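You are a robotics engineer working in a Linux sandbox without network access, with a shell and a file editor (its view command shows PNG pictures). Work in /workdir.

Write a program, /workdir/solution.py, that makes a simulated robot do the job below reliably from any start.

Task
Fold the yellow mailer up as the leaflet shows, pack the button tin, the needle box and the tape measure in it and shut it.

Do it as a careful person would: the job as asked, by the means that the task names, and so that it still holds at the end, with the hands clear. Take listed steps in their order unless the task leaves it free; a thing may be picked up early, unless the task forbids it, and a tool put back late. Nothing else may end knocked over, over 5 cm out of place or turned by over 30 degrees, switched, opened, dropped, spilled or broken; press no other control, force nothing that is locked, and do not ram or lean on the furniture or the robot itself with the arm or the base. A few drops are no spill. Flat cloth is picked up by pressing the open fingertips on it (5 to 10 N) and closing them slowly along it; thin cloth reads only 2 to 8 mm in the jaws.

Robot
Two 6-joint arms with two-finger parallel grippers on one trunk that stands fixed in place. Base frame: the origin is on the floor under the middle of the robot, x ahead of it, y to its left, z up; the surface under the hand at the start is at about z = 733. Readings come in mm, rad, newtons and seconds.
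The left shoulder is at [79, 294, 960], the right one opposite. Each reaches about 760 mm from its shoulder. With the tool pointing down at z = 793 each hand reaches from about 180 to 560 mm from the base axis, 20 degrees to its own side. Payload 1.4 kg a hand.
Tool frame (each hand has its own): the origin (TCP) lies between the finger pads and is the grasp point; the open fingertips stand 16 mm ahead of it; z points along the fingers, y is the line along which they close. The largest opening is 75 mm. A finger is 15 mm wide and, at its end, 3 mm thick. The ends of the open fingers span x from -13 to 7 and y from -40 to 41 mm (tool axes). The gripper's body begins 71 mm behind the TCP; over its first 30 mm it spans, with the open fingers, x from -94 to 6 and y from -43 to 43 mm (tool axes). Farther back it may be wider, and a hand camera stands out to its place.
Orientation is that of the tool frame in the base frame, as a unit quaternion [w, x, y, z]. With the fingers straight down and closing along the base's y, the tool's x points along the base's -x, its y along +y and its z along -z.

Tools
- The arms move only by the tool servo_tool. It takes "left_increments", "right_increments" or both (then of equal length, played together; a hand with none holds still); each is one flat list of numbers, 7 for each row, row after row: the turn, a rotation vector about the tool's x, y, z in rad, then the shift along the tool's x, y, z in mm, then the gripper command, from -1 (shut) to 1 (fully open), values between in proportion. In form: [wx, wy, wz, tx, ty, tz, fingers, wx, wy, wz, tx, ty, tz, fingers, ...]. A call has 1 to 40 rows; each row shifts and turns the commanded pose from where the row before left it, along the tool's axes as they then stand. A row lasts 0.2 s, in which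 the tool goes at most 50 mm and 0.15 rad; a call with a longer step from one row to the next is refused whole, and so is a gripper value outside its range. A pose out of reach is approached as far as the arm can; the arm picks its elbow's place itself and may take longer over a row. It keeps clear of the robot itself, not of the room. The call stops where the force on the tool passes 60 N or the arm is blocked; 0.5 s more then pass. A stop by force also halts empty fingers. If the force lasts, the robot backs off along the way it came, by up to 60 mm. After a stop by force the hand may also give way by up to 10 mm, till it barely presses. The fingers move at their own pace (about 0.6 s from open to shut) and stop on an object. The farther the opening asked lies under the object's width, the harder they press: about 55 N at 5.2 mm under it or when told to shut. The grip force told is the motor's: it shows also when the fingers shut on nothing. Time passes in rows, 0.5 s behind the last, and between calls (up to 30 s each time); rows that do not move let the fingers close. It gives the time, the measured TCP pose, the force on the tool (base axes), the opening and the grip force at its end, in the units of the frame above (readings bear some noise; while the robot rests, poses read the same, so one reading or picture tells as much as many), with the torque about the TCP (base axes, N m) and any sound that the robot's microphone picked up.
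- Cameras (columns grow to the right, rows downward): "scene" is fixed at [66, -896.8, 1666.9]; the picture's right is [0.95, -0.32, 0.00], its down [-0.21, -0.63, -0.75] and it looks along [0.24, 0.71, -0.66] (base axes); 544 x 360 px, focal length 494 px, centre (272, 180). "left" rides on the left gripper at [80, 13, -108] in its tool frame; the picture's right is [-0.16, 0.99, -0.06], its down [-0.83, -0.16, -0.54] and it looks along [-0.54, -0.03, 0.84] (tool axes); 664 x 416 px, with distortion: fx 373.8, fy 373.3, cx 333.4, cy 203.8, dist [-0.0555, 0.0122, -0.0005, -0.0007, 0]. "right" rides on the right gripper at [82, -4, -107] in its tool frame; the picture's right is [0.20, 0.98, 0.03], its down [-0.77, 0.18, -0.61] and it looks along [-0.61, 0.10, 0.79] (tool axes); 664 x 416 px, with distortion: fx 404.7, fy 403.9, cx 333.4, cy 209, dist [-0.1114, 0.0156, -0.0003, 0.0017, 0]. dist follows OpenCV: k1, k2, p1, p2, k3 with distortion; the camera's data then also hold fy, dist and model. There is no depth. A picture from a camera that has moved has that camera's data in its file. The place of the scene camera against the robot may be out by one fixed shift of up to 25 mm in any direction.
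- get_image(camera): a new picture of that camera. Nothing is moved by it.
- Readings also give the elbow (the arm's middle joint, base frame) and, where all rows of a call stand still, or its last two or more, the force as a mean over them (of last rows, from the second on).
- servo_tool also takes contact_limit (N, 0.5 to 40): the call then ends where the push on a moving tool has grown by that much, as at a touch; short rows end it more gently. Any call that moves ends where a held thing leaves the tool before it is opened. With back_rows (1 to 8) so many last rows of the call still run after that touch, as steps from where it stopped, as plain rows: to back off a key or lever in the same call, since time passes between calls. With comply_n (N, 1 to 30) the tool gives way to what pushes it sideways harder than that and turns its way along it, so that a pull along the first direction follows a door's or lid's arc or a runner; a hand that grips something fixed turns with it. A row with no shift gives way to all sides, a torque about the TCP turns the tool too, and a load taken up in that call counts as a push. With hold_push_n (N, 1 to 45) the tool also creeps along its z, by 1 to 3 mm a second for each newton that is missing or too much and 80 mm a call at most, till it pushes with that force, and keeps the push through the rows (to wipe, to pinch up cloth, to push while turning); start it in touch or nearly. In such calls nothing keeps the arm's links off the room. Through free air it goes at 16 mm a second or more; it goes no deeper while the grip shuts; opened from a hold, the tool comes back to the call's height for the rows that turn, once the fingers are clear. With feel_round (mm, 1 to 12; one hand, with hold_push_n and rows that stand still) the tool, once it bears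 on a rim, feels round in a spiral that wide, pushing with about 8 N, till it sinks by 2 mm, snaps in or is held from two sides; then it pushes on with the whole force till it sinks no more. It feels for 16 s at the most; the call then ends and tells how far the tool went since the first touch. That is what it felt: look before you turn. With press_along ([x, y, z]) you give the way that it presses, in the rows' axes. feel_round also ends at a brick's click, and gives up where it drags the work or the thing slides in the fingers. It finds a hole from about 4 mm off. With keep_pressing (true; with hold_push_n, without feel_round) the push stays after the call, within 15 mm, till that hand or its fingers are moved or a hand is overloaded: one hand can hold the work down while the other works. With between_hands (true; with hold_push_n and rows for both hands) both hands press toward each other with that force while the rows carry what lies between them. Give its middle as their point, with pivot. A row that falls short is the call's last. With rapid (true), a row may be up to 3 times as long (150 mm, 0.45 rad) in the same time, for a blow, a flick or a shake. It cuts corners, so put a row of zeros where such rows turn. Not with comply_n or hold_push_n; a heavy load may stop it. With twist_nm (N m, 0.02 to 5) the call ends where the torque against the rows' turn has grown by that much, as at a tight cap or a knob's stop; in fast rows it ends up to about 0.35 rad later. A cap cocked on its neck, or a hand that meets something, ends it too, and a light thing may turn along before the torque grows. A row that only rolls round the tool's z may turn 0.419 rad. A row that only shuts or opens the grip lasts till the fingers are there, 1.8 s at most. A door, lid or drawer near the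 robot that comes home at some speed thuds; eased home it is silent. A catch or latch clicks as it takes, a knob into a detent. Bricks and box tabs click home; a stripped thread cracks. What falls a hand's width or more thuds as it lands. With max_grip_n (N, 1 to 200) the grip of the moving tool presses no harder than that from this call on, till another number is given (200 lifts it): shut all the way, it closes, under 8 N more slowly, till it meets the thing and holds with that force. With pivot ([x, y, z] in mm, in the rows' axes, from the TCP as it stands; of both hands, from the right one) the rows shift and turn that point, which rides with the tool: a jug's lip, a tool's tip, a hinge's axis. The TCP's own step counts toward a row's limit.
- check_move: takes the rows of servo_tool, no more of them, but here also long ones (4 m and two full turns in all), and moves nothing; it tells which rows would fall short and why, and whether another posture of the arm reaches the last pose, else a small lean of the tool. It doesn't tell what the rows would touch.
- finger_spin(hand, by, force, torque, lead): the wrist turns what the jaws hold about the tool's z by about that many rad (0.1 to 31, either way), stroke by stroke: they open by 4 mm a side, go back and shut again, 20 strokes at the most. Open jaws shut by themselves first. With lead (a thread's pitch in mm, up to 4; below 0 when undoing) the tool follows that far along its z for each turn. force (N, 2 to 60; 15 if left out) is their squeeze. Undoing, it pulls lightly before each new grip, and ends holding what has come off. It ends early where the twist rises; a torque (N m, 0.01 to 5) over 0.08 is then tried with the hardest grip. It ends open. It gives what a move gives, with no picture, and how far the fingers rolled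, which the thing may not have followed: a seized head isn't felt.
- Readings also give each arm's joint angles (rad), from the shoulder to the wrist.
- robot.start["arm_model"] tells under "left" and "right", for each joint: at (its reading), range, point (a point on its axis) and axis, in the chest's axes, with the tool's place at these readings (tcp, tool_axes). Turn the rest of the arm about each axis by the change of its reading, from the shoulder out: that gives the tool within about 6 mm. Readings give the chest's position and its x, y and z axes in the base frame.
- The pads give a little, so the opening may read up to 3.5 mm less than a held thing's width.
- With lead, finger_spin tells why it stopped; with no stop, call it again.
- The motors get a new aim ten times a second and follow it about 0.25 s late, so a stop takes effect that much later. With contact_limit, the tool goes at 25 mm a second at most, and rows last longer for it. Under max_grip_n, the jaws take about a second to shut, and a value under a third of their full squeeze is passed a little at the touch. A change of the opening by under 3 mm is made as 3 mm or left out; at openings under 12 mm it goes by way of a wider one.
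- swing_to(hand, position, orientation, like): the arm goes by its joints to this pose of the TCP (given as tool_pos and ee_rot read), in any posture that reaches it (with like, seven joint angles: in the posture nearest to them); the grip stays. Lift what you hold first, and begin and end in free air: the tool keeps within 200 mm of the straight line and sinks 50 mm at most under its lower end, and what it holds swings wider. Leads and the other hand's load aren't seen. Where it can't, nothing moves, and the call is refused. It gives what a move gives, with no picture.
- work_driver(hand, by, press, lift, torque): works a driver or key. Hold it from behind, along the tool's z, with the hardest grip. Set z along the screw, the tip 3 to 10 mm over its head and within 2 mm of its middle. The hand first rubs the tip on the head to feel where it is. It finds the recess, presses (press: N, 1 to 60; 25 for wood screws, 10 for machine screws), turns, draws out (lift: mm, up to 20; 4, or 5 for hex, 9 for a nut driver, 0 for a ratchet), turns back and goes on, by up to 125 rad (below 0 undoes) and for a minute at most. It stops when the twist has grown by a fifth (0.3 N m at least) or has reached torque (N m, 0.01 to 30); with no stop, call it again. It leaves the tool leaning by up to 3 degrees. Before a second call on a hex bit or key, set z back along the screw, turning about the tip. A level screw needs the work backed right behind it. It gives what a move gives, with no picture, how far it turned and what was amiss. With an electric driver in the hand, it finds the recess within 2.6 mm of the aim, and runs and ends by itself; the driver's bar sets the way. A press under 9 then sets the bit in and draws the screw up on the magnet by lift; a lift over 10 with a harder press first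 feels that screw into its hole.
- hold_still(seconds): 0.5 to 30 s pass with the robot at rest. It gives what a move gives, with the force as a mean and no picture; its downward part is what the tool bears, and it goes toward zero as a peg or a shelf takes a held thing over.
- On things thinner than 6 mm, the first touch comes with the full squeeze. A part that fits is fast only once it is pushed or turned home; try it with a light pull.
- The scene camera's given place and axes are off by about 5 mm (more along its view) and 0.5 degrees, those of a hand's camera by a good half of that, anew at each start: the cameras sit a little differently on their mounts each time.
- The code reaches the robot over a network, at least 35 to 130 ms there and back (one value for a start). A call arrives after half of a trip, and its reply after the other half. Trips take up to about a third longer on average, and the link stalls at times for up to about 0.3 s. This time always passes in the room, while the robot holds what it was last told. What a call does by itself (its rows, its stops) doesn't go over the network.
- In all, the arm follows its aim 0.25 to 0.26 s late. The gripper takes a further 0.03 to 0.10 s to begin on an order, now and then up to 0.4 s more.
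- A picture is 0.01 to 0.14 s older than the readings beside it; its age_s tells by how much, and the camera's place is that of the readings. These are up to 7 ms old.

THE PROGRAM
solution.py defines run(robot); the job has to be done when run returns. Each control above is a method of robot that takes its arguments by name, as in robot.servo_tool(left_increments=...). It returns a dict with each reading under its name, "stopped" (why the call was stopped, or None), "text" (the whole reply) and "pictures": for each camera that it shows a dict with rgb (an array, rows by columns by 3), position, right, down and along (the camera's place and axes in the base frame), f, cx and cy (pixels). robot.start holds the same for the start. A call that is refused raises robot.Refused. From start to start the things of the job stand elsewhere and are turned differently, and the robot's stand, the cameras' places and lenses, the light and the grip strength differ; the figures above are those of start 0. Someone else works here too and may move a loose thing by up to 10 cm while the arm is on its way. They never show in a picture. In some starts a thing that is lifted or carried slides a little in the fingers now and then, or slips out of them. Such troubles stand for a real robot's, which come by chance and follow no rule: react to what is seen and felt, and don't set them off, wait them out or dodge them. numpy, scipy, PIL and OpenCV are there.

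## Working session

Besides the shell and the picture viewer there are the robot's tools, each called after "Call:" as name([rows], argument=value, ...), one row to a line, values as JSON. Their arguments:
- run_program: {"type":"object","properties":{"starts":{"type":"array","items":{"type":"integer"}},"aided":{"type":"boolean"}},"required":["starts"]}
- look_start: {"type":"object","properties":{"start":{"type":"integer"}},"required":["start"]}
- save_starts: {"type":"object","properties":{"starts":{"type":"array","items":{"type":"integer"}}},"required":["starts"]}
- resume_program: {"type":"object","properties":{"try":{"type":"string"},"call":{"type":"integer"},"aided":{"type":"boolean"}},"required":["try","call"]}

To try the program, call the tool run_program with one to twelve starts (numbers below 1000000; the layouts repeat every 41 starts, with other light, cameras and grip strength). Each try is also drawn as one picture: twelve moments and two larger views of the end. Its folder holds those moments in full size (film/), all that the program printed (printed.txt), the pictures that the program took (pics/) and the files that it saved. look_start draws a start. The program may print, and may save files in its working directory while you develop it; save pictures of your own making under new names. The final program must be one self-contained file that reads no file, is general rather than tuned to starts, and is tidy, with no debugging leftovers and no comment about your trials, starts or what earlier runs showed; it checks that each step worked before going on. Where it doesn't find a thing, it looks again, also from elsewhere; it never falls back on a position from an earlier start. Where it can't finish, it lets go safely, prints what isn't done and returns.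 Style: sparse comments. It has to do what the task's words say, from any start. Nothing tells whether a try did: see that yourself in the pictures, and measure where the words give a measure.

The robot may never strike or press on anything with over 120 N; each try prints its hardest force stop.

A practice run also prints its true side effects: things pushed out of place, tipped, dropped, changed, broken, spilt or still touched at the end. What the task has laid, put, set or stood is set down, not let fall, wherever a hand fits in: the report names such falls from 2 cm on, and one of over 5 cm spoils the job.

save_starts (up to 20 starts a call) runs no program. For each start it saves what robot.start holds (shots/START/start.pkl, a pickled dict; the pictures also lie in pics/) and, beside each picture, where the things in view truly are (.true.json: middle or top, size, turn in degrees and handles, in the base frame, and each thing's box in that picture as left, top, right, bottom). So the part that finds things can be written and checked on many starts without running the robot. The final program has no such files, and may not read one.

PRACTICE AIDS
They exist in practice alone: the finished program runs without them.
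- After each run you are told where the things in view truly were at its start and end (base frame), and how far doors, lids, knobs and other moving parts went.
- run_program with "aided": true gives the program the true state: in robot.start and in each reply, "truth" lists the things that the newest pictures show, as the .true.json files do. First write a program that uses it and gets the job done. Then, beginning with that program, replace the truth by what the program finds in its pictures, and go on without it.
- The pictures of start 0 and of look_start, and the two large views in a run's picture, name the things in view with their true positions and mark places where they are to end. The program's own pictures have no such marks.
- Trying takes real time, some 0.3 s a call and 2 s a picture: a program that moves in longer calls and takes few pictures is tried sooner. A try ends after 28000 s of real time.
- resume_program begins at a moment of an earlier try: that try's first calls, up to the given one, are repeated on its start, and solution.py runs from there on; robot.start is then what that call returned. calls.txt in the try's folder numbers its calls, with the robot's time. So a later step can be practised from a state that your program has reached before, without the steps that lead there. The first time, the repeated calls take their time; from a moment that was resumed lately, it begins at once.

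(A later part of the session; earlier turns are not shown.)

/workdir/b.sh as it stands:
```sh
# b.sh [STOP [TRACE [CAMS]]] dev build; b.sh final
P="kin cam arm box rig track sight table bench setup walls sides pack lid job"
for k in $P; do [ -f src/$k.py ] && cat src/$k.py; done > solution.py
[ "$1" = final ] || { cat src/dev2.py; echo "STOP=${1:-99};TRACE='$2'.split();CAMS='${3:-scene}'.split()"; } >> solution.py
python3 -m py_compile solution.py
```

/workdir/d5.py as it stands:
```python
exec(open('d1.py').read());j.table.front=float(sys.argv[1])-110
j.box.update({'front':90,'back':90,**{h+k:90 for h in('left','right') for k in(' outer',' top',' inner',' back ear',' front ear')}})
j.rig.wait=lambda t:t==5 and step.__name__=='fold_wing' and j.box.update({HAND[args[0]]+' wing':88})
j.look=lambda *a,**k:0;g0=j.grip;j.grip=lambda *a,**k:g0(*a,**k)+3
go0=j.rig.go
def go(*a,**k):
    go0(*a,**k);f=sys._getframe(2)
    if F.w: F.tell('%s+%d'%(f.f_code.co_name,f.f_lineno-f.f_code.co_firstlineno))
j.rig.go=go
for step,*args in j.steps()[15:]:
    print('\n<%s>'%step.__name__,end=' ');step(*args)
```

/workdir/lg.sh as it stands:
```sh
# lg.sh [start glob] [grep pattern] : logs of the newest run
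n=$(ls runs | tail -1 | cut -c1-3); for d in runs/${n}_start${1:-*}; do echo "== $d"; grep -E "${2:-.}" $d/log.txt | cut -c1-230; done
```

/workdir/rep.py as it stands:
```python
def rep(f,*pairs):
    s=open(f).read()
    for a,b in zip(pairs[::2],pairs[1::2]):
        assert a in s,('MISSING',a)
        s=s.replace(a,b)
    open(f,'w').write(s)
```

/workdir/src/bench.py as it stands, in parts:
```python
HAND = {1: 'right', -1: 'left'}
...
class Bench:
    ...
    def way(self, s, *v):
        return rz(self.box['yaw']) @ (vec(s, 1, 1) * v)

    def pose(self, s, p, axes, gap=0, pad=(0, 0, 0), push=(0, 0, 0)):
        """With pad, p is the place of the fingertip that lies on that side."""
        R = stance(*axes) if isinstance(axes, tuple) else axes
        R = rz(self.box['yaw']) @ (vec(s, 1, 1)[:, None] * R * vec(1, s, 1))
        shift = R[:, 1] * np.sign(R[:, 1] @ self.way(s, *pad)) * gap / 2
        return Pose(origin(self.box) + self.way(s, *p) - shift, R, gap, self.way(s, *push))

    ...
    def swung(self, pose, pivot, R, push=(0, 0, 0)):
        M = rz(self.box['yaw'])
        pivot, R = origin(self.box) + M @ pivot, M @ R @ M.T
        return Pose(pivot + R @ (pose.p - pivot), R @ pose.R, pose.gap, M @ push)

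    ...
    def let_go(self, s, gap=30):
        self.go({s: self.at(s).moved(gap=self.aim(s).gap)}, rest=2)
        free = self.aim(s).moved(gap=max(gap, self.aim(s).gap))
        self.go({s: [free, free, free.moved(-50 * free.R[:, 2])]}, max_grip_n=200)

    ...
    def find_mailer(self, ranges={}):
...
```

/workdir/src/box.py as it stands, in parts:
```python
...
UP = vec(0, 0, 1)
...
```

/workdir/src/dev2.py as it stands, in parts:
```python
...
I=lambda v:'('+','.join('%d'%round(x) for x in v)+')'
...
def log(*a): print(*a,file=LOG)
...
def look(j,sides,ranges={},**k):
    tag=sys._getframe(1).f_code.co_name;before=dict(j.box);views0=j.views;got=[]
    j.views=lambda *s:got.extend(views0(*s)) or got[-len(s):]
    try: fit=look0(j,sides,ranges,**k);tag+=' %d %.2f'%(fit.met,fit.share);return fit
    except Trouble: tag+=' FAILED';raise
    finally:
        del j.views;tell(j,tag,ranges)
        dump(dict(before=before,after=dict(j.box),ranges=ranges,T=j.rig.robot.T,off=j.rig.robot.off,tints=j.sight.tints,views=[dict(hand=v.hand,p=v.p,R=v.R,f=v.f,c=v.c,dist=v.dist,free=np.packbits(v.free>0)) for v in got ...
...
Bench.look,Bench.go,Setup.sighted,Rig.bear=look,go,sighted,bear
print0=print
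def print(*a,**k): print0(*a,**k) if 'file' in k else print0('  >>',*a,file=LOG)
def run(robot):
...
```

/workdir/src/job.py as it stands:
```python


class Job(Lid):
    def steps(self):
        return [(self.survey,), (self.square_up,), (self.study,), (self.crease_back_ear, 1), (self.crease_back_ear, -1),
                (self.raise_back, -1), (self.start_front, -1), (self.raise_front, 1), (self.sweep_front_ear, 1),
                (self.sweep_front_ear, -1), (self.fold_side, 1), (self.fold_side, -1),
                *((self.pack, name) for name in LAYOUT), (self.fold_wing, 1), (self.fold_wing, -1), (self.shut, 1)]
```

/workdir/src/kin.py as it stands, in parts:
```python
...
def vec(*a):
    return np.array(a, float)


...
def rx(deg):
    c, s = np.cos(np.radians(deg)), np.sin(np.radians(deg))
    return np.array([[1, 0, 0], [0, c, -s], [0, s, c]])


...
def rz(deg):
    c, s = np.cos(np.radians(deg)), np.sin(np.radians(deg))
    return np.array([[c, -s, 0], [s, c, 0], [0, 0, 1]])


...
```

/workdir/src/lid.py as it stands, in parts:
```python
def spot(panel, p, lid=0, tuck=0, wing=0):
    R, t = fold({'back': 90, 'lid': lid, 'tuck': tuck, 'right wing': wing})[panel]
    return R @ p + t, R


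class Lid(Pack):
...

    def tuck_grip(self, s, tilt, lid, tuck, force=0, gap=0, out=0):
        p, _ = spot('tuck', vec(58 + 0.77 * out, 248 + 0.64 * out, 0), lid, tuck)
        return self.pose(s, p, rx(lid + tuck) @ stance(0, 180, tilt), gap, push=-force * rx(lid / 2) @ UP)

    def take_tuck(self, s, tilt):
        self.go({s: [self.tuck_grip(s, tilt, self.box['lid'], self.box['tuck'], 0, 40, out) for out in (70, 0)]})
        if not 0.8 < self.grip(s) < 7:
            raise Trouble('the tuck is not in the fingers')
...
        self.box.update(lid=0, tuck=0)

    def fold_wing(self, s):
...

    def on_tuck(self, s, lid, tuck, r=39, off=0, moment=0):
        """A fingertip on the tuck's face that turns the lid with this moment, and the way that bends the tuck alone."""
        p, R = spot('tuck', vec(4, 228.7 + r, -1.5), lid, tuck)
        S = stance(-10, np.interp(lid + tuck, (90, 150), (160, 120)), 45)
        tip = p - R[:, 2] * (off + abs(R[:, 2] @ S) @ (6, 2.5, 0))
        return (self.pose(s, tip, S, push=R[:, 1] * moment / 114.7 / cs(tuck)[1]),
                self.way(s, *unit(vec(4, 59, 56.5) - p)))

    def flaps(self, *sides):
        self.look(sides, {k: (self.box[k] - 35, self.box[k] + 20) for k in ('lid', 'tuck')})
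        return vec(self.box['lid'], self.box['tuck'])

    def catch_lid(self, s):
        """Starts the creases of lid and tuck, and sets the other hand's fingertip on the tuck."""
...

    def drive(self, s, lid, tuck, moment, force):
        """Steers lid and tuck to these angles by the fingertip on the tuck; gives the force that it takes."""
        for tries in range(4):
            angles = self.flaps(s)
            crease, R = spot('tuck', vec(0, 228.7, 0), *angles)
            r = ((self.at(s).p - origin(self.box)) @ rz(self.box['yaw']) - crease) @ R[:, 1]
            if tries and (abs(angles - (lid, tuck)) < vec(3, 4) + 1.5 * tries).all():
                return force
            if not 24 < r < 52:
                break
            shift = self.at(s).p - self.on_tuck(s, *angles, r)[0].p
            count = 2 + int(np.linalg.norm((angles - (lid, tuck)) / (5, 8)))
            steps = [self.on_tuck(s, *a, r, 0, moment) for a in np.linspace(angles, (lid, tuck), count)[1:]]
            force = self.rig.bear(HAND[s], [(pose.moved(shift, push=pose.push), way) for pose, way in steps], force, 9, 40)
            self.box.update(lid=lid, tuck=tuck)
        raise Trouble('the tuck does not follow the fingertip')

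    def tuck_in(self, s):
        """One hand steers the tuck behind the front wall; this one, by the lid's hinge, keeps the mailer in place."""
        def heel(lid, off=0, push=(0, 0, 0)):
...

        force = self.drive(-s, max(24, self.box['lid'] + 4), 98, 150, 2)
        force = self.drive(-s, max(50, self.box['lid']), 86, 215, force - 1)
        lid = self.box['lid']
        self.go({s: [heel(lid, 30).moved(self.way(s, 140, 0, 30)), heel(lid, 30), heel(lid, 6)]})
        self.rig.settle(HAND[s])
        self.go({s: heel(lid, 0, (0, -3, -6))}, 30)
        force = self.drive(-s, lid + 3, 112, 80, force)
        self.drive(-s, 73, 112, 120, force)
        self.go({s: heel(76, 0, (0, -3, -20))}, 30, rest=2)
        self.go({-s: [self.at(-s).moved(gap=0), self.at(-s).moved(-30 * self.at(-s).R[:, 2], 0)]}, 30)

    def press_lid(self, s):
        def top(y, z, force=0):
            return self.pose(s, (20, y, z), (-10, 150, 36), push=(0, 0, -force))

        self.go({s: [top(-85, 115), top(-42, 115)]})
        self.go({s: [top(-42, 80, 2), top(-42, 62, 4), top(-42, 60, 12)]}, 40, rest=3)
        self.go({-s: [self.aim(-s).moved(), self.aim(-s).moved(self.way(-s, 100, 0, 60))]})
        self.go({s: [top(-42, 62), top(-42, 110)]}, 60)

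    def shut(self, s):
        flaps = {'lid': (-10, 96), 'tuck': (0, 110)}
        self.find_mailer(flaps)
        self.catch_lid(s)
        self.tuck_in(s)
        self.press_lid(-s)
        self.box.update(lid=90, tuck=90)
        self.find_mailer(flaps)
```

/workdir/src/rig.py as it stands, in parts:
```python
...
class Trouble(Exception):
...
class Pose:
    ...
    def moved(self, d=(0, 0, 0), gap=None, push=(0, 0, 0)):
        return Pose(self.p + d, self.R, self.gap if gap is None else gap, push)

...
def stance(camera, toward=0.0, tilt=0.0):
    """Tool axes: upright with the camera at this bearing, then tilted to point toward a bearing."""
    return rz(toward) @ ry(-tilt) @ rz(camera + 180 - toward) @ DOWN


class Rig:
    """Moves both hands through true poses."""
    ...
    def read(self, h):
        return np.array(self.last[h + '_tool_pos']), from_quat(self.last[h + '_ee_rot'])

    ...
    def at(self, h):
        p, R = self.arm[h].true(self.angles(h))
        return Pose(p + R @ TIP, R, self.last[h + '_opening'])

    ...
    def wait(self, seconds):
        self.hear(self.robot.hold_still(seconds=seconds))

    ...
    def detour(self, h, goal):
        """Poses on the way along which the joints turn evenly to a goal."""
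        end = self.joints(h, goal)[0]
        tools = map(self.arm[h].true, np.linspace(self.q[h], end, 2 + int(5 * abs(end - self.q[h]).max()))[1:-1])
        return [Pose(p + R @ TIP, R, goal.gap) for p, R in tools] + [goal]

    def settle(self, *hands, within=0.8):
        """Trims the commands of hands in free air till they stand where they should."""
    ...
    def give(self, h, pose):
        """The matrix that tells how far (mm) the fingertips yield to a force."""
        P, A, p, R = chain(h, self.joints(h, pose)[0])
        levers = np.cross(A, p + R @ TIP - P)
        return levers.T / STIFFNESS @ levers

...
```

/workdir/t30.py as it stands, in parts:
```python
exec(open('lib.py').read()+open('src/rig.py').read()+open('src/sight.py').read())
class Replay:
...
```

```bash
cd /workdir && python3 - <<'E'
from rep import rep
s=open('src/lid.py').read()
a,b=s.index("    def flaps("),s.index("    def drive(")
s=s[:a]+'''    def flaps(self):
        self.look(HAND, {'lid': (self.box['lid'] - 30, min(self.box['lid'] + 35, 96)), 'tuck': (35, 130)})
        return vec(self.box['lid'], self.box['tuck'])

'''+s[b:]
a=s.index("    def on_tuck(")
s=s[:a]+'''    def crease_tuck(self, s):
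        """The hand cannot turn far enough by itself, so the lid leans back for the rest."""
        def twisted(a, moment):
            lid = -max(0, (a - 40) * 0.45)
            return self.tuck_grip(s, 32, lid, a, (0, (moment + min(-9 * lid, 185)) / 114.7, -7 + lid / 3))

        for _ in range(4):
            self.find_mailer({'lid': (-20, 30), 'tuck': (0, 90)})
            if self.box['tuck'] > 49:
                return
            self.take_tuck(s, 32)
            self.go({s: [twisted(a, 150 + a) for a in np.linspace(self.box['tuck'] + 15, 104, 7)]}, 50)
            self.rig.wait(7)
            self.go({s: [twisted(85, 150), twisted(65, 40), self.tuck_grip(s, 32, 0, 60, (0, 0, -4))]}, 50)
            self.let_go(s)
            self.box.update(lid=0, tuck=57)
        raise Trouble('the tuck does not stay folded')

'''+s[a:]
open('src/lid.py','w').write(s)
rep('src/lid.py',"tuck, force=0, gap=0, out=0)","tuck, push=(0, 0, 0), gap=0, out=0)","push=-force * rx(lid / 2) @ UP","push=rx(lid) @ push",
"self.box['tuck'], 0, 40, out)","self.box['tuck'], gap=40, out=out)",
"""        self.go({s: self.tuck_grip(s, tilt, 0, 0, 7)}, 50)
        self.box.update(lid=0, tuck=0)
""","""        self.box['lid'] = 0
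        self.go({s: self.tuck_grip(s, tilt, 0, self.box['tuck'], (0, 0, -7))}, 50)
""","self.flaps(s)","self.flaps()","r=39","r=40",
"""        def heel(lid, off=0, push=(0, 0, 0)):
            return self.pose(s, spot('lid', vec(6, 134, -5 - off), lid)[0], (-40, 180, 47), push=push)

        force = self.drive(-s, max(24, self.box['lid'] + 4), 98, 150, 2)
        force = self.drive(-s, max(50, self.box['lid']), 86, 215, force - 1)
""","""        def heel(lid, off=0, push=(0, 0, 0), r=16):
            return self.pose(s, spot('lid', vec(6, 114 + r, -5 - off), lid)[0], (-40, 180, 47), push=push)

        above = self.on_tuck(-s, self.box['lid'], self.box['tuck'], off=30)[0]
        self.go({-s: [*self.rig.detour(HAND[-s], above.moved(self.way(-s, 130, 0, 15))), above]})
        lid, tuck = self.flaps()
        self.go({-s: self.on_tuck(-s, lid, tuck, off=4)[0]}, 60)
        self.rig.settle(HAND[-s])
        self.go({-s: [self.on_tuck(-s, lid + a, tuck + a)[0].moved(push=-a / 8 * UP) for a in (0, 12)]}, 40)
        self.box.update(lid=lid + 12, tuck=tuck + 12)
        force = self.drive(-s, max(50, lid + 8), 84, 200, 2.5)
""","(0, -3, -6))","(0, -3.5, -4.5))",
"""        self.go({s: heel(76, 0, (0, -3, -20))}, 30, rest=2)
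""","""        self.go({s: heel(76, 0, (0, -3, -12), 30)}, 30, rest=2)
""","        self.catch_lid(s)\n","")
rep('src/job.py',"(self.shut, 1)]","(self.crease_tuck, 1),\n                (self.shut, 1)]")
E
sh b.sh 99 "crease_tuck tuck_in press_lid" "left scene"; for x in 385 405 430; do python3 dry.py $x "$(cat d5.py)" 2>&1 | tail -2; done
```

```text
<crease_tuck> 
<shut> end ; 
<crease_tuck> 
<shut> end ; 
<crease_tuck> 
<shut> end ; 
```

Call:
resume_program(try="081_start7", call=782, aided=true)

```text
start 7: the program ran to its end; ended at 1310 s after 75 calls; force stops 0; side effects: none; picture: runs/084_start7/film.png
truly, at the start (base frame, mm): yellow mailer middle [553.0, -67.0, 728.0], turned 76.0 degrees; button tin middle [671.0, -401.0, 738.0], turned -22.0 degrees; yellow mailer inside top [549.0, -66.0, 729.0], turned 76.0 degrees; needle box middle [584.0, 292.0, 736.0], turned -95.0 degrees; tape measure middle [413.0, 263.0, 736.0], turned -35.0 degrees; yellow mailer right lid wing middle [411.0, 79.0, 728.0], turned to 0.0 degrees (shut 90.0, open 0.0); yellow mailer tuck flap middle [308.0, -5.0, 728.0], turned to -0.0 degrees (shut 90.0, open 0.0); yellow mailer lid middle [386.0, -25.0, 728.0], turned to -0.0 degrees (shut 90.0, open 0.0); yellow mailer right back ear middle [500.0, 71.0, 728.0], turned to 0.0 degrees (shut 90.0, open 0.0); yellow mailer back wall middle [469.0, -46.0, 728.0], turned to -0.0 degrees (shut 90.0, open 0.0); yellow mailer left lid wing middle [359.0, -128.0, 728.0], turned to 0.0 degrees (shut 90.0, open 0.0); yellow mailer right wall top middle [591.0, 85.0, 728.0], turned to 0.0 degrees (shut 90.0, open 0.0); yellow mailer right outer wall middle [584.0, 55.0, 728.0], turned to -0.0 degrees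 (shut 90.0, open 0.0); yellow mailer right inner wall middle [599.0, 115.0, 728.0], turned to 0.0 degrees (shut 90.0, open 0.0); yellow mailer left inner wall middle [507.0, -248.0, 728.0], turned to 0.0 degrees (shut 90.0, open 0.0); yellow mailer left back ear middle [441.0, -163.0, 728.0], turned to 0.0 degrees (shut 90.0, open 0.0)
truly, at the end (base frame, mm): yellow mailer middle [412.0, -8.0, 728.0], turned -87.0 degrees; button tin middle [446.0, -49.0, 741.0], turned 96.0 degrees; yellow mailer inside top [416.0, -7.0, 729.0], turned -87.0 degrees; needle box middle [410.0, 3.0, 739.0], turned 3.0 degrees; tape measure middle [441.0, 48.0, 739.0], turned -114.0 degrees; yellow mailer front wall middle [352.0, -11.0, 755.0], turned to 89.6 degrees (shut 90.0, open 0.0); yellow mailer left front ear middle [374.0, 86.0, 754.0], turned to 89.5 degrees (shut 90.0, open 0.0); yellow mailer right lid wing middle [450.0, -93.0, 840.0], turned to 88.0 degrees (shut 90.0, open 0.0); yellow mailer right wall top middle [416.0, -103.0, 783.0], turned to 92.2 degrees (shut 90.0, open 0.0); yellow mailer left inner wall middle [407.0, 84.0, 755.0], turned to 85.3 degrees (shut 90.0, open 0.0); yellow mailer left outer wall middle [406.0, 91.0, 756.0], turned to 89.5 degrees (shut 90.0, open 0.0); yellow mailer left wall top middle [407.0, 87.0, 783.0], turned to 94.0 degrees (shut 90.0, open 0.0); yellow mailer right front ear middle [383.0, -104.0, 754.0], turned to 89.5 degrees (shut 90.0, open 0.0); yellow mailer right outer wall middle [417.0, -106.0, 756.0], turned to 89.5 degrees (shut 90.0, open 0.0); yellow mailer right inner wall middle [416.0, -99.0, 756.0], turned to 87.0 degrees (shut 90.0, open 0.0); yellow mailer tuck flap middle [441.0, -6.0, 910.0], turned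 to 55.1 degrees (shut 90.0, open 0.0)
truly, parts that move: yellow mailer right lid wing turns from 90 (shut) to 0 (open) degrees: 0 at the start, 0 to 88 on the way, 88 at the end; yellow mailer tuck flap turns from 90 (shut) to 0 (open) degrees: -0 at the start, -0 to 95 on the way, 55.1 at the end; yellow mailer lid turns from 90 (shut) to 0 (open) degrees: -0 at the start, -1.8 to 18.2 on the way, 2.3 at the end; yellow mailer right back ear turns from 90 (shut) to 0 (open) degrees: 0 at the start, 0 to 89.5 on the way, 89.5 at the end; yellow mailer back wall turns from 90 (shut) to 0 (open) degrees: -0 at the start, -0 to 91.3 on the way, 91.3 at the end; yellow mailer left lid wing turns from 90 (shut) to 0 (open) degrees: 0 at the start, 0 to 86.8 on the way, 86.8 at the end; yellow mailer right wall top turns from 90 (shut) to 0 (open) degrees: 0 at the start, 0 to 92.2 on the way, 92.2 at the end; yellow mailer right outer wall turns from 90 (shut) to 0 (open) degrees: -0 at the start, -0 to 89.5 on the way, 89.5 at the end
```

```bash
cd /workdir && sh lg.sh
```

```text
== runs/084_start7
resumed /workdir/ck2/7_341.8_170.2_893.6_480.8_-120.5_959.8_1214.7.pkl [ 341.7  170.2  893.6  480.6 -120.4  959.9 1214.7]
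 786 1219s find_mailer 861 0.81: lid=-2~-3 tuck=0~2 box(407,-3,-87) err(2,1,0)
 792 1232s   crease_tuck+11: lid=4 tuck=95 box(407,-3,-87) err(-2,1,-1) tilt22 r e(-1,1,4) P(0,-5,-16) g2
 796 1241s   crease_tuck+13: lid=-0 tuck=60 box(407,-3,-87) err(5,2,-1) r e(0,-1,-1) P(0,0,-4) g2
 802 1251s find_mailer 910 0.84: lid=-0~-1 tuck=55~53 box(405,-5,-86) err(2,0,0)
 803 1255s crease_tuck: box(405,-5,-86) err(2,0,0)
CK 17 crease_tuck 1 call 803
 807 1257s find_mailer 905 0.84: lid=-0~-1 tuck=55~53 box(405,-5,-86) err(2,0,0)
 810 1266s   tuck_in+6: box(405,-5,-86) err(2,0,0)
 813 1267s flaps 575 0.81: lid=0~-1 tuck=55~55 box(403,-4,-86) err(0,1,0)
 816 1271s   tuck_in+8: box(403,-4,-86) err(0,1,0)
 823 1276s   tuck_in+10: lid=8 tuck=71 box(403,-4,-86) err(0,1,0) l e(-1,0,1) P(0,0,-2) g0
 826 1277s flaps 652 0.79: lid=8~8 tuck=71~70 box(403,-4,-86) err(0,1,0) l e(-2,0,1) P(0,0,-2) g0
      bear 2.6
 838 1290s flaps 522 0.71: lid=2~18 tuck=55~35 box(404,-4,-86) err(1,1,0) l e(-10,-4,-9) P(0,1,-2) g0
      bear 1.9
 850 1302s flaps 543 0.75: lid=2~19 tuck=55~36 box(403,-5,-86) err(0,0,0) l e(-9,-4,-8) P(0,0,-2) g0
  ! 854 ["left hand out of reach, approached as far as the arm can: row 2 (row 2: the arm would meet the robot's body; short by 6.0 mm and 0.017 rad)"]
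rce, 9, 40)
  File "solution.py", line 1770, in bear
    r=bear0(g,*a,**k);log('      bear %.1f'%r);return r
  File "solution.py", line 431, in bear
    self.go({h: pose.moved(push=pose.push + force * way)}, speed)
    ~~~~~~~^^^^^^^^^^^^^^^^^^^^^^^^^^^^^^^^^^^^^^^^^^^^^^^^^^^^^^
  File "solution.py", line 404, in go
    self.play({h: p[1:] + p[-1:] * rest for h, p in paths.items()}, **options)
    ~~~~~~~~~^^^^^^^^^^^^^^^^^^^^^^^^^^^^^^^^^^^^^^^^^^^^^^^^^^^^^^^^^^^^^^^^^
  File "solution.py", line 380, in play
    orders = self.send(orders, options)
  File "solution.py", line 367, in send
    raise Trouble('a move was cut short: %s' % stopped)
<run_path>.Trouble: a move was cut short: None
 857 1309s end: box(403,-5,-86) err(0,0,0)
real 132s
```

```bash
cd /workdir && python3 - <<'E'
from rep import rep
open('src/rig.py','a').write('''
    def follow(self, h, poses, most=9.0):
        """Keeps the fingertips to these poses, whichever way a light load pushes them."""
        push = self.aim[h].push
        for i, pose in enumerate(poses + poses[-1:] * 4):
            self.go({h: pose.moved(push=push)}, 40)
            lag = pose.p - self.at(h).p
            if i >= len(poses) - 1 and np.linalg.norm(lag) < 1.5:
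                break
            push = push + np.linalg.solve(self.give(h, pose) + 0.5 * np.eye(3), lag)
            push *= most / max(most, np.linalg.norm(push))
''')
s=open('src/lid.py').read()
a,b=s.index("    def crease_tuck("),s.index("    def press_lid(")
s=s[:a]+'''    def crease_tuck(self, s):
        """The hand cannot turn far enough by itself, so the mailer rocks back a little for the rest."""
        def twisted(a, force):
            lean = rx(-max(0, 0.55 * (a - 58)))
            return self.swung(self.tuck_grip(s, 32, 0, a), (0, 60, 0), lean, lean @ (0, force, -7))

        for _ in range(4):
            self.find_mailer({'lid': (-2, 30), 'tuck': (0, 90)})
            if self.box['tuck'] > 48:
                return
            self.take_tuck(s, 32)
            self.go({s: [twisted(a, 1.4 + a / 150) for a in np.linspace(self.box['tuck'] + 15, 98, 7)]}, 50)
            self.rig.wait(8)
            self.go({s: [twisted(80, 1.3), twisted(57, 0)]}, 40)
            self.let_go(s)
            self.box['tuck'] = 55
        raise Trouble('the tuck does not stay folded')

    def on_tuck(self, s, lid, tuck, off=0):
        p, R = spot('tuck', vec(4, 266, -1.5), lid, tuck)
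        S = stance(-10, np.interp(lid + tuck, (90, 150), (160, 120)), 45)
        return self.pose(s, p - R[:, 2] * (off + abs(R[:, 2] @ S) @ (6, 2.5, 0)), S)

    def flaps(self):
        self.look(HAND, {'lid': (-2, 96), 'tuck': (35, 130)})
        return vec(self.box['lid'], self.box['tuck'])

    def drive(self, s, lid, tuck, slack):
        """Steers lid and tuck to these angles by a fingertip on the tuck."""
        goal = aim = vec(lid, tuck)
        for _ in range(3):
            start = vec(self.box['lid'], self.box['tuck'])
            steps = np.linspace(start, aim, 2 + int(np.linalg.norm((aim - start) / (2.5, 5))))
            self.rig.follow(HAND[s], [self.on_tuck(s, *angles) for angles in steps[1:]])
            self.box.update(lid=lid, tuck=tuck)
            miss = goal - self.flaps()
            if (abs(miss) < slack).all():
                return
            if (abs(miss) > (10, 25)).any():
                break
            aim = aim + 0.8 * miss
        raise Trouble('the tuck does not follow the fingertip')

    def tuck_in(self, s):
        """One hand steers the tuck behind the front wall; this one, by the lid's hinge, keeps the mailer in place."""
        def heel(lid, off=0, push=(0, 0, 0), r=16):
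            return self.pose(s, spot('lid', vec(6, 114 + r, -5 - off), lid)[0], (-40, 180, 47), push=push)

        lid, tuck = self.box['lid'], self.box['tuck']
        above = self.on_tuck(-s, lid, tuck, 25)
        self.go({-s: [*self.rig.detour(HAND[-s], above.moved(self.way(-s, 130, 0, 15))), above]})
        self.go({-s: self.on_tuck(-s, lid, tuck, 4)}, 60)
        self.rig.settle(HAND[-s])
        self.drive(-s, lid + 8, max(72, tuck + 12), (7, 14))
        self.drive(-s, max(50, lid + 8), 85, (6, 9))
        lid = self.box['lid']
        self.go({s: [heel(lid, 30).moved(self.way(s, 140, 0, 30)), heel(lid, 30), heel(lid, 6)]})
        self.rig.settle(HAND[s])
        self.go({s: heel(lid, 0, (0, -3.5, -4.5))}, 30)
        self.drive(-s, min(lid + 4, 60), 112, (4, 6))
        self.drive(-s, 73, 112, (3.5, 12))
        self.go({s: heel(76, 0, (0, -3, -12), 30)}, 30, rest=2)
        self.go({-s: [self.at(-s).moved(gap=0), self.at(-s).moved(-30 * self.at(-s).R[:, 2], 0)]}, 30)

'''+s[b:]
open('src/lid.py','w').write(s)
rep('src/dev2.py',"print0=print\n","""play0=Rig.go
def rgo(g,ways,*a,**k):
    play0(g,ways,*a,**k)
    if sys._getframe(1).f_code.co_name in TRACE:
        h=list(ways)[0];log('      ',g.robot.n,'e',I((g.at(h).p-g.aim[h].p)@rz(-90)),'P',g.aim[h].push@rz(-90))
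Rig.go=rgo
print0=print
""")
E
sh b.sh 99 "follow crease_tuck tuck_in press_lid" "left scene"; for x in 385 405 430; do python3 dry.py $x "$(cat d5.py)" 2>&1 | tail -2; done
```

```text
<crease_tuck> 
<shut> end ; 
<crease_tuck> 
<shut> end ; 
<crease_tuck> 
<shut> end ; 
```

Call:
resume_program(try="081_start7", call=782, aided=true)

```text
start 7: the program ran to its end; ended at 1222 s after 7 calls; force stops 0; side effects: none; picture: runs/085_start7/film.png
truly, at the start (base frame, mm): yellow mailer middle [553.0, -67.0, 728.0], turned 76.0 degrees; button tin middle [671.0, -401.0, 738.0], turned -22.0 degrees; yellow mailer inside top [549.0, -66.0, 729.0], turned 76.0 degrees; needle box middle [584.0, 292.0, 736.0], turned -95.0 degrees; tape measure middle [413.0, 263.0, 736.0], turned -35.0 degrees; yellow mailer right lid wing middle [411.0, 79.0, 728.0], turned to 0.0 degrees (shut 90.0, open 0.0); yellow mailer tuck flap middle [308.0, -5.0, 728.0], turned to -0.0 degrees (shut 90.0, open 0.0); yellow mailer lid middle [386.0, -25.0, 728.0], turned to -0.0 degrees (shut 90.0, open 0.0); yellow mailer right back ear middle [500.0, 71.0, 728.0], turned to 0.0 degrees (shut 90.0, open 0.0); yellow mailer back wall middle [469.0, -46.0, 728.0], turned to -0.0 degrees (shut 90.0, open 0.0); yellow mailer left lid wing middle [359.0, -128.0, 728.0], turned to 0.0 degrees (shut 90.0, open 0.0); yellow mailer right wall top middle [591.0, 85.0, 728.0], turned to 0.0 degrees (shut 90.0, open 0.0); yellow mailer right outer wall middle [584.0, 55.0, 728.0], turned to -0.0 degrees (shut 90.0, open 0.0); yellow mailer right inner wall middle [599.0, 115.0, 728.0], turned to 0.0 degrees (shut 90.0, open 0.0); yellow mailer left inner wall middle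 [507.0, -248.0, 728.0], turned to 0.0 degrees (shut 90.0, open 0.0); yellow mailer left back ear middle [441.0, -163.0, 728.0], turned to 0.0 degrees (shut 90.0, open 0.0)
truly, at the end (base frame, mm): yellow mailer middle [414.0, -7.0, 728.0], turned -88.0 degrees; button tin middle [444.0, -49.0, 741.0], turned 95.0 degrees; yellow mailer inside top [418.0, -6.0, 729.0], turned -88.0 degrees; needle box middle [413.0, 4.0, 739.0], turned 2.0 degrees; tape measure middle [431.0, 48.0, 739.0], turned -114.0 degrees; yellow mailer left lid wing middle [451.0, 83.0, 842.0], turned to 86.8 degrees (shut 90.0, open 0.0); yellow mailer right lid wing middle [457.0, -93.0, 842.0], turned to 88.0 degrees (shut 90.0, open 0.0); yellow mailer right wall top middle [417.0, -102.0, 783.0], turned to 92.2 degrees (shut 90.0, open 0.0); yellow mailer left wall top middle [410.0, 89.0, 783.0], turned to 94.0 degrees (shut 90.0, open 0.0); yellow mailer right front ear middle [384.0, -103.0, 754.0], turned to 89.5 degrees (shut 90.0, open 0.0); yellow mailer right outer wall middle [417.0, -105.0, 756.0], turned to 89.5 degrees (shut 90.0, open 0.0); yellow mailer left outer wall middle [410.0, 92.0, 756.0], turned to 89.5 degrees (shut 90.0, open 0.0); yellow mailer right inner wall middle [417.0, -98.0, 756.0], turned to 87.0 degrees (shut 90.0, open 0.0); yellow mailer left inner wall middle [410.0, 85.0, 755.0], turned to 85.3 degrees (shut 90.0, open 0.0); yellow mailer front wall middle [354.0, -9.0, 755.0], turned to 89.5 degrees (shut 90.0, open 0.0); yellow mailer tuck flap middle [476.0, -4.0, 922.0], turned to 0.1 degrees (shut 90.0, open 0.0)
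truly, parts that move: yellow mailer right lid wing turns from 90 (shut) to 0 (open) degrees: 0 at the start, 0 to 88 on the way, 88 at the end; yellow mailer tuck flap turns from 90 (shut) to 0 (open) degrees: -0 at the start, -0 to 0.1 on the way, 0.1 at the end; yellow mailer lid turns from 90 (shut) to 0 (open) degrees: -0 at the start, -1.2 to -0 on the way, -1.2 at the end; yellow mailer right back ear turns from 90 (shut) to 0 (open) degrees: 0 at the start, 0 to 0 on the way, 0 at the end; yellow mailer back wall turns from 90 (shut) to 0 (open) degrees: -0 at the start, -0 to -0 on the way, -0 at the end; yellow mailer left lid wing turns from 90 (shut) to 0 (open) degrees: 0 at the start, 0 to 86.8 on the way, 86.8 at the end; yellow mailer right wall top turns from 90 (shut) to 0 (open) degrees: 0 at the start, 0 to 92.2 on the way, 92.2 at the end; yellow mailer right outer wall turns from 90 (shut) to 0 (open) degrees: -0 at the start, -0 to 89.5 on the way, 89.5 at the end
```

```bash
cd /workdir && sh lg.sh
```

```text
== runs/085_start7
resumed /workdir/ck2/7_341.8_170.2_893.6_480.8_-120.5_959.8_1214.7.pkl [ 341.7  170.2  893.6  480.6 -120.4  959.9 1214.7]
 786 1219s find_mailer 861 0.81: lid=-2~-3 tuck=0~-2 box(407,-3,-87) err(2,1,0)
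^^^^^^^^^^^^^^^^^^^^^^^^^^^^^^^^^^^^^^^^^^^^^^^^^^^^^^^^^^^^^^^
  File "solution.py", line 1780, in rgo
    play0(g,ways,*a,**k)
    ~~~~~^^^^^^^^^^^^^^^
  File "solution.py", line 404, in go
    self.play({h: p[1:] + p[-1:] * rest for h, p in paths.items()}, **options)
    ~~~~~~~~~^^^^^^^^^^^^^^^^^^^^^^^^^^^^^^^^^^^^^^^^^^^^^^^^^^^^^^^^^^^^^^^^^
  File "solution.py", line 378, in play
    orders = {h: [self.command(h, pose) for pose in path] for h, path in paths.items()}
                  ~~~~~~~~~~~~^^^^^^^^^
  File "solution.py", line 327, in command
    raise Trouble('the %s hand cannot reach %s' % (h, pose.p.round()))
<run_path>.Trouble: the right hand cannot reach [ 482. -112.  959.]
 789 1219s end: box(407,-3,-87) err(2,1,0)
real 8s
```

```bash
cd /workdir && wc -l src/*.py && cat b.sh
```

```text
    58 src/arm.py
   134 src/bench.py
    44 src/box.py
    58 src/cam.py
    56 src/dev.py
    92 src/dev2.py
    37 src/e1.py
    29 src/e10.py
    15 src/e11.py
    58 src/e12.py
   218 src/e13.py
   218 src/e13_full.py
    13 src/e14.py
    24 src/e2.py
    13 src/e3.py
    13 src/e4.py
    27 src/e5.py
    17 src/e6.py
    17 src/e7.py
    16 src/e8.py
    50 src/e9.py
     9 src/job.py
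     7 src/job0.py
    86 src/kin.py
   140 src/lid.py
    39 src/pack.py
   201 src/rig.py
    30 src/rig0.py
   287 src/setup.py
    96 src/sides.py
   126 src/sight.py
   114 src/table.py
   166 src/track.py
   151 src/walls.py
  2659 total
# b.sh [STOP [TRACE [CAMS]]] dev build; b.sh final
P="kin cam arm box rig track sight table bench setup walls sides pack lid job"
for k in $P; do [ -f src/$k.py ] && cat src/$k.py; done > solution.py
[ "$1" = final ] || { cat src/dev2.py; echo "STOP=${1:-99};TRACE='$2'.split();CAMS='${3:-scene}'.split()"; } >> solution.py
python3 -m py_compile solution.py
```

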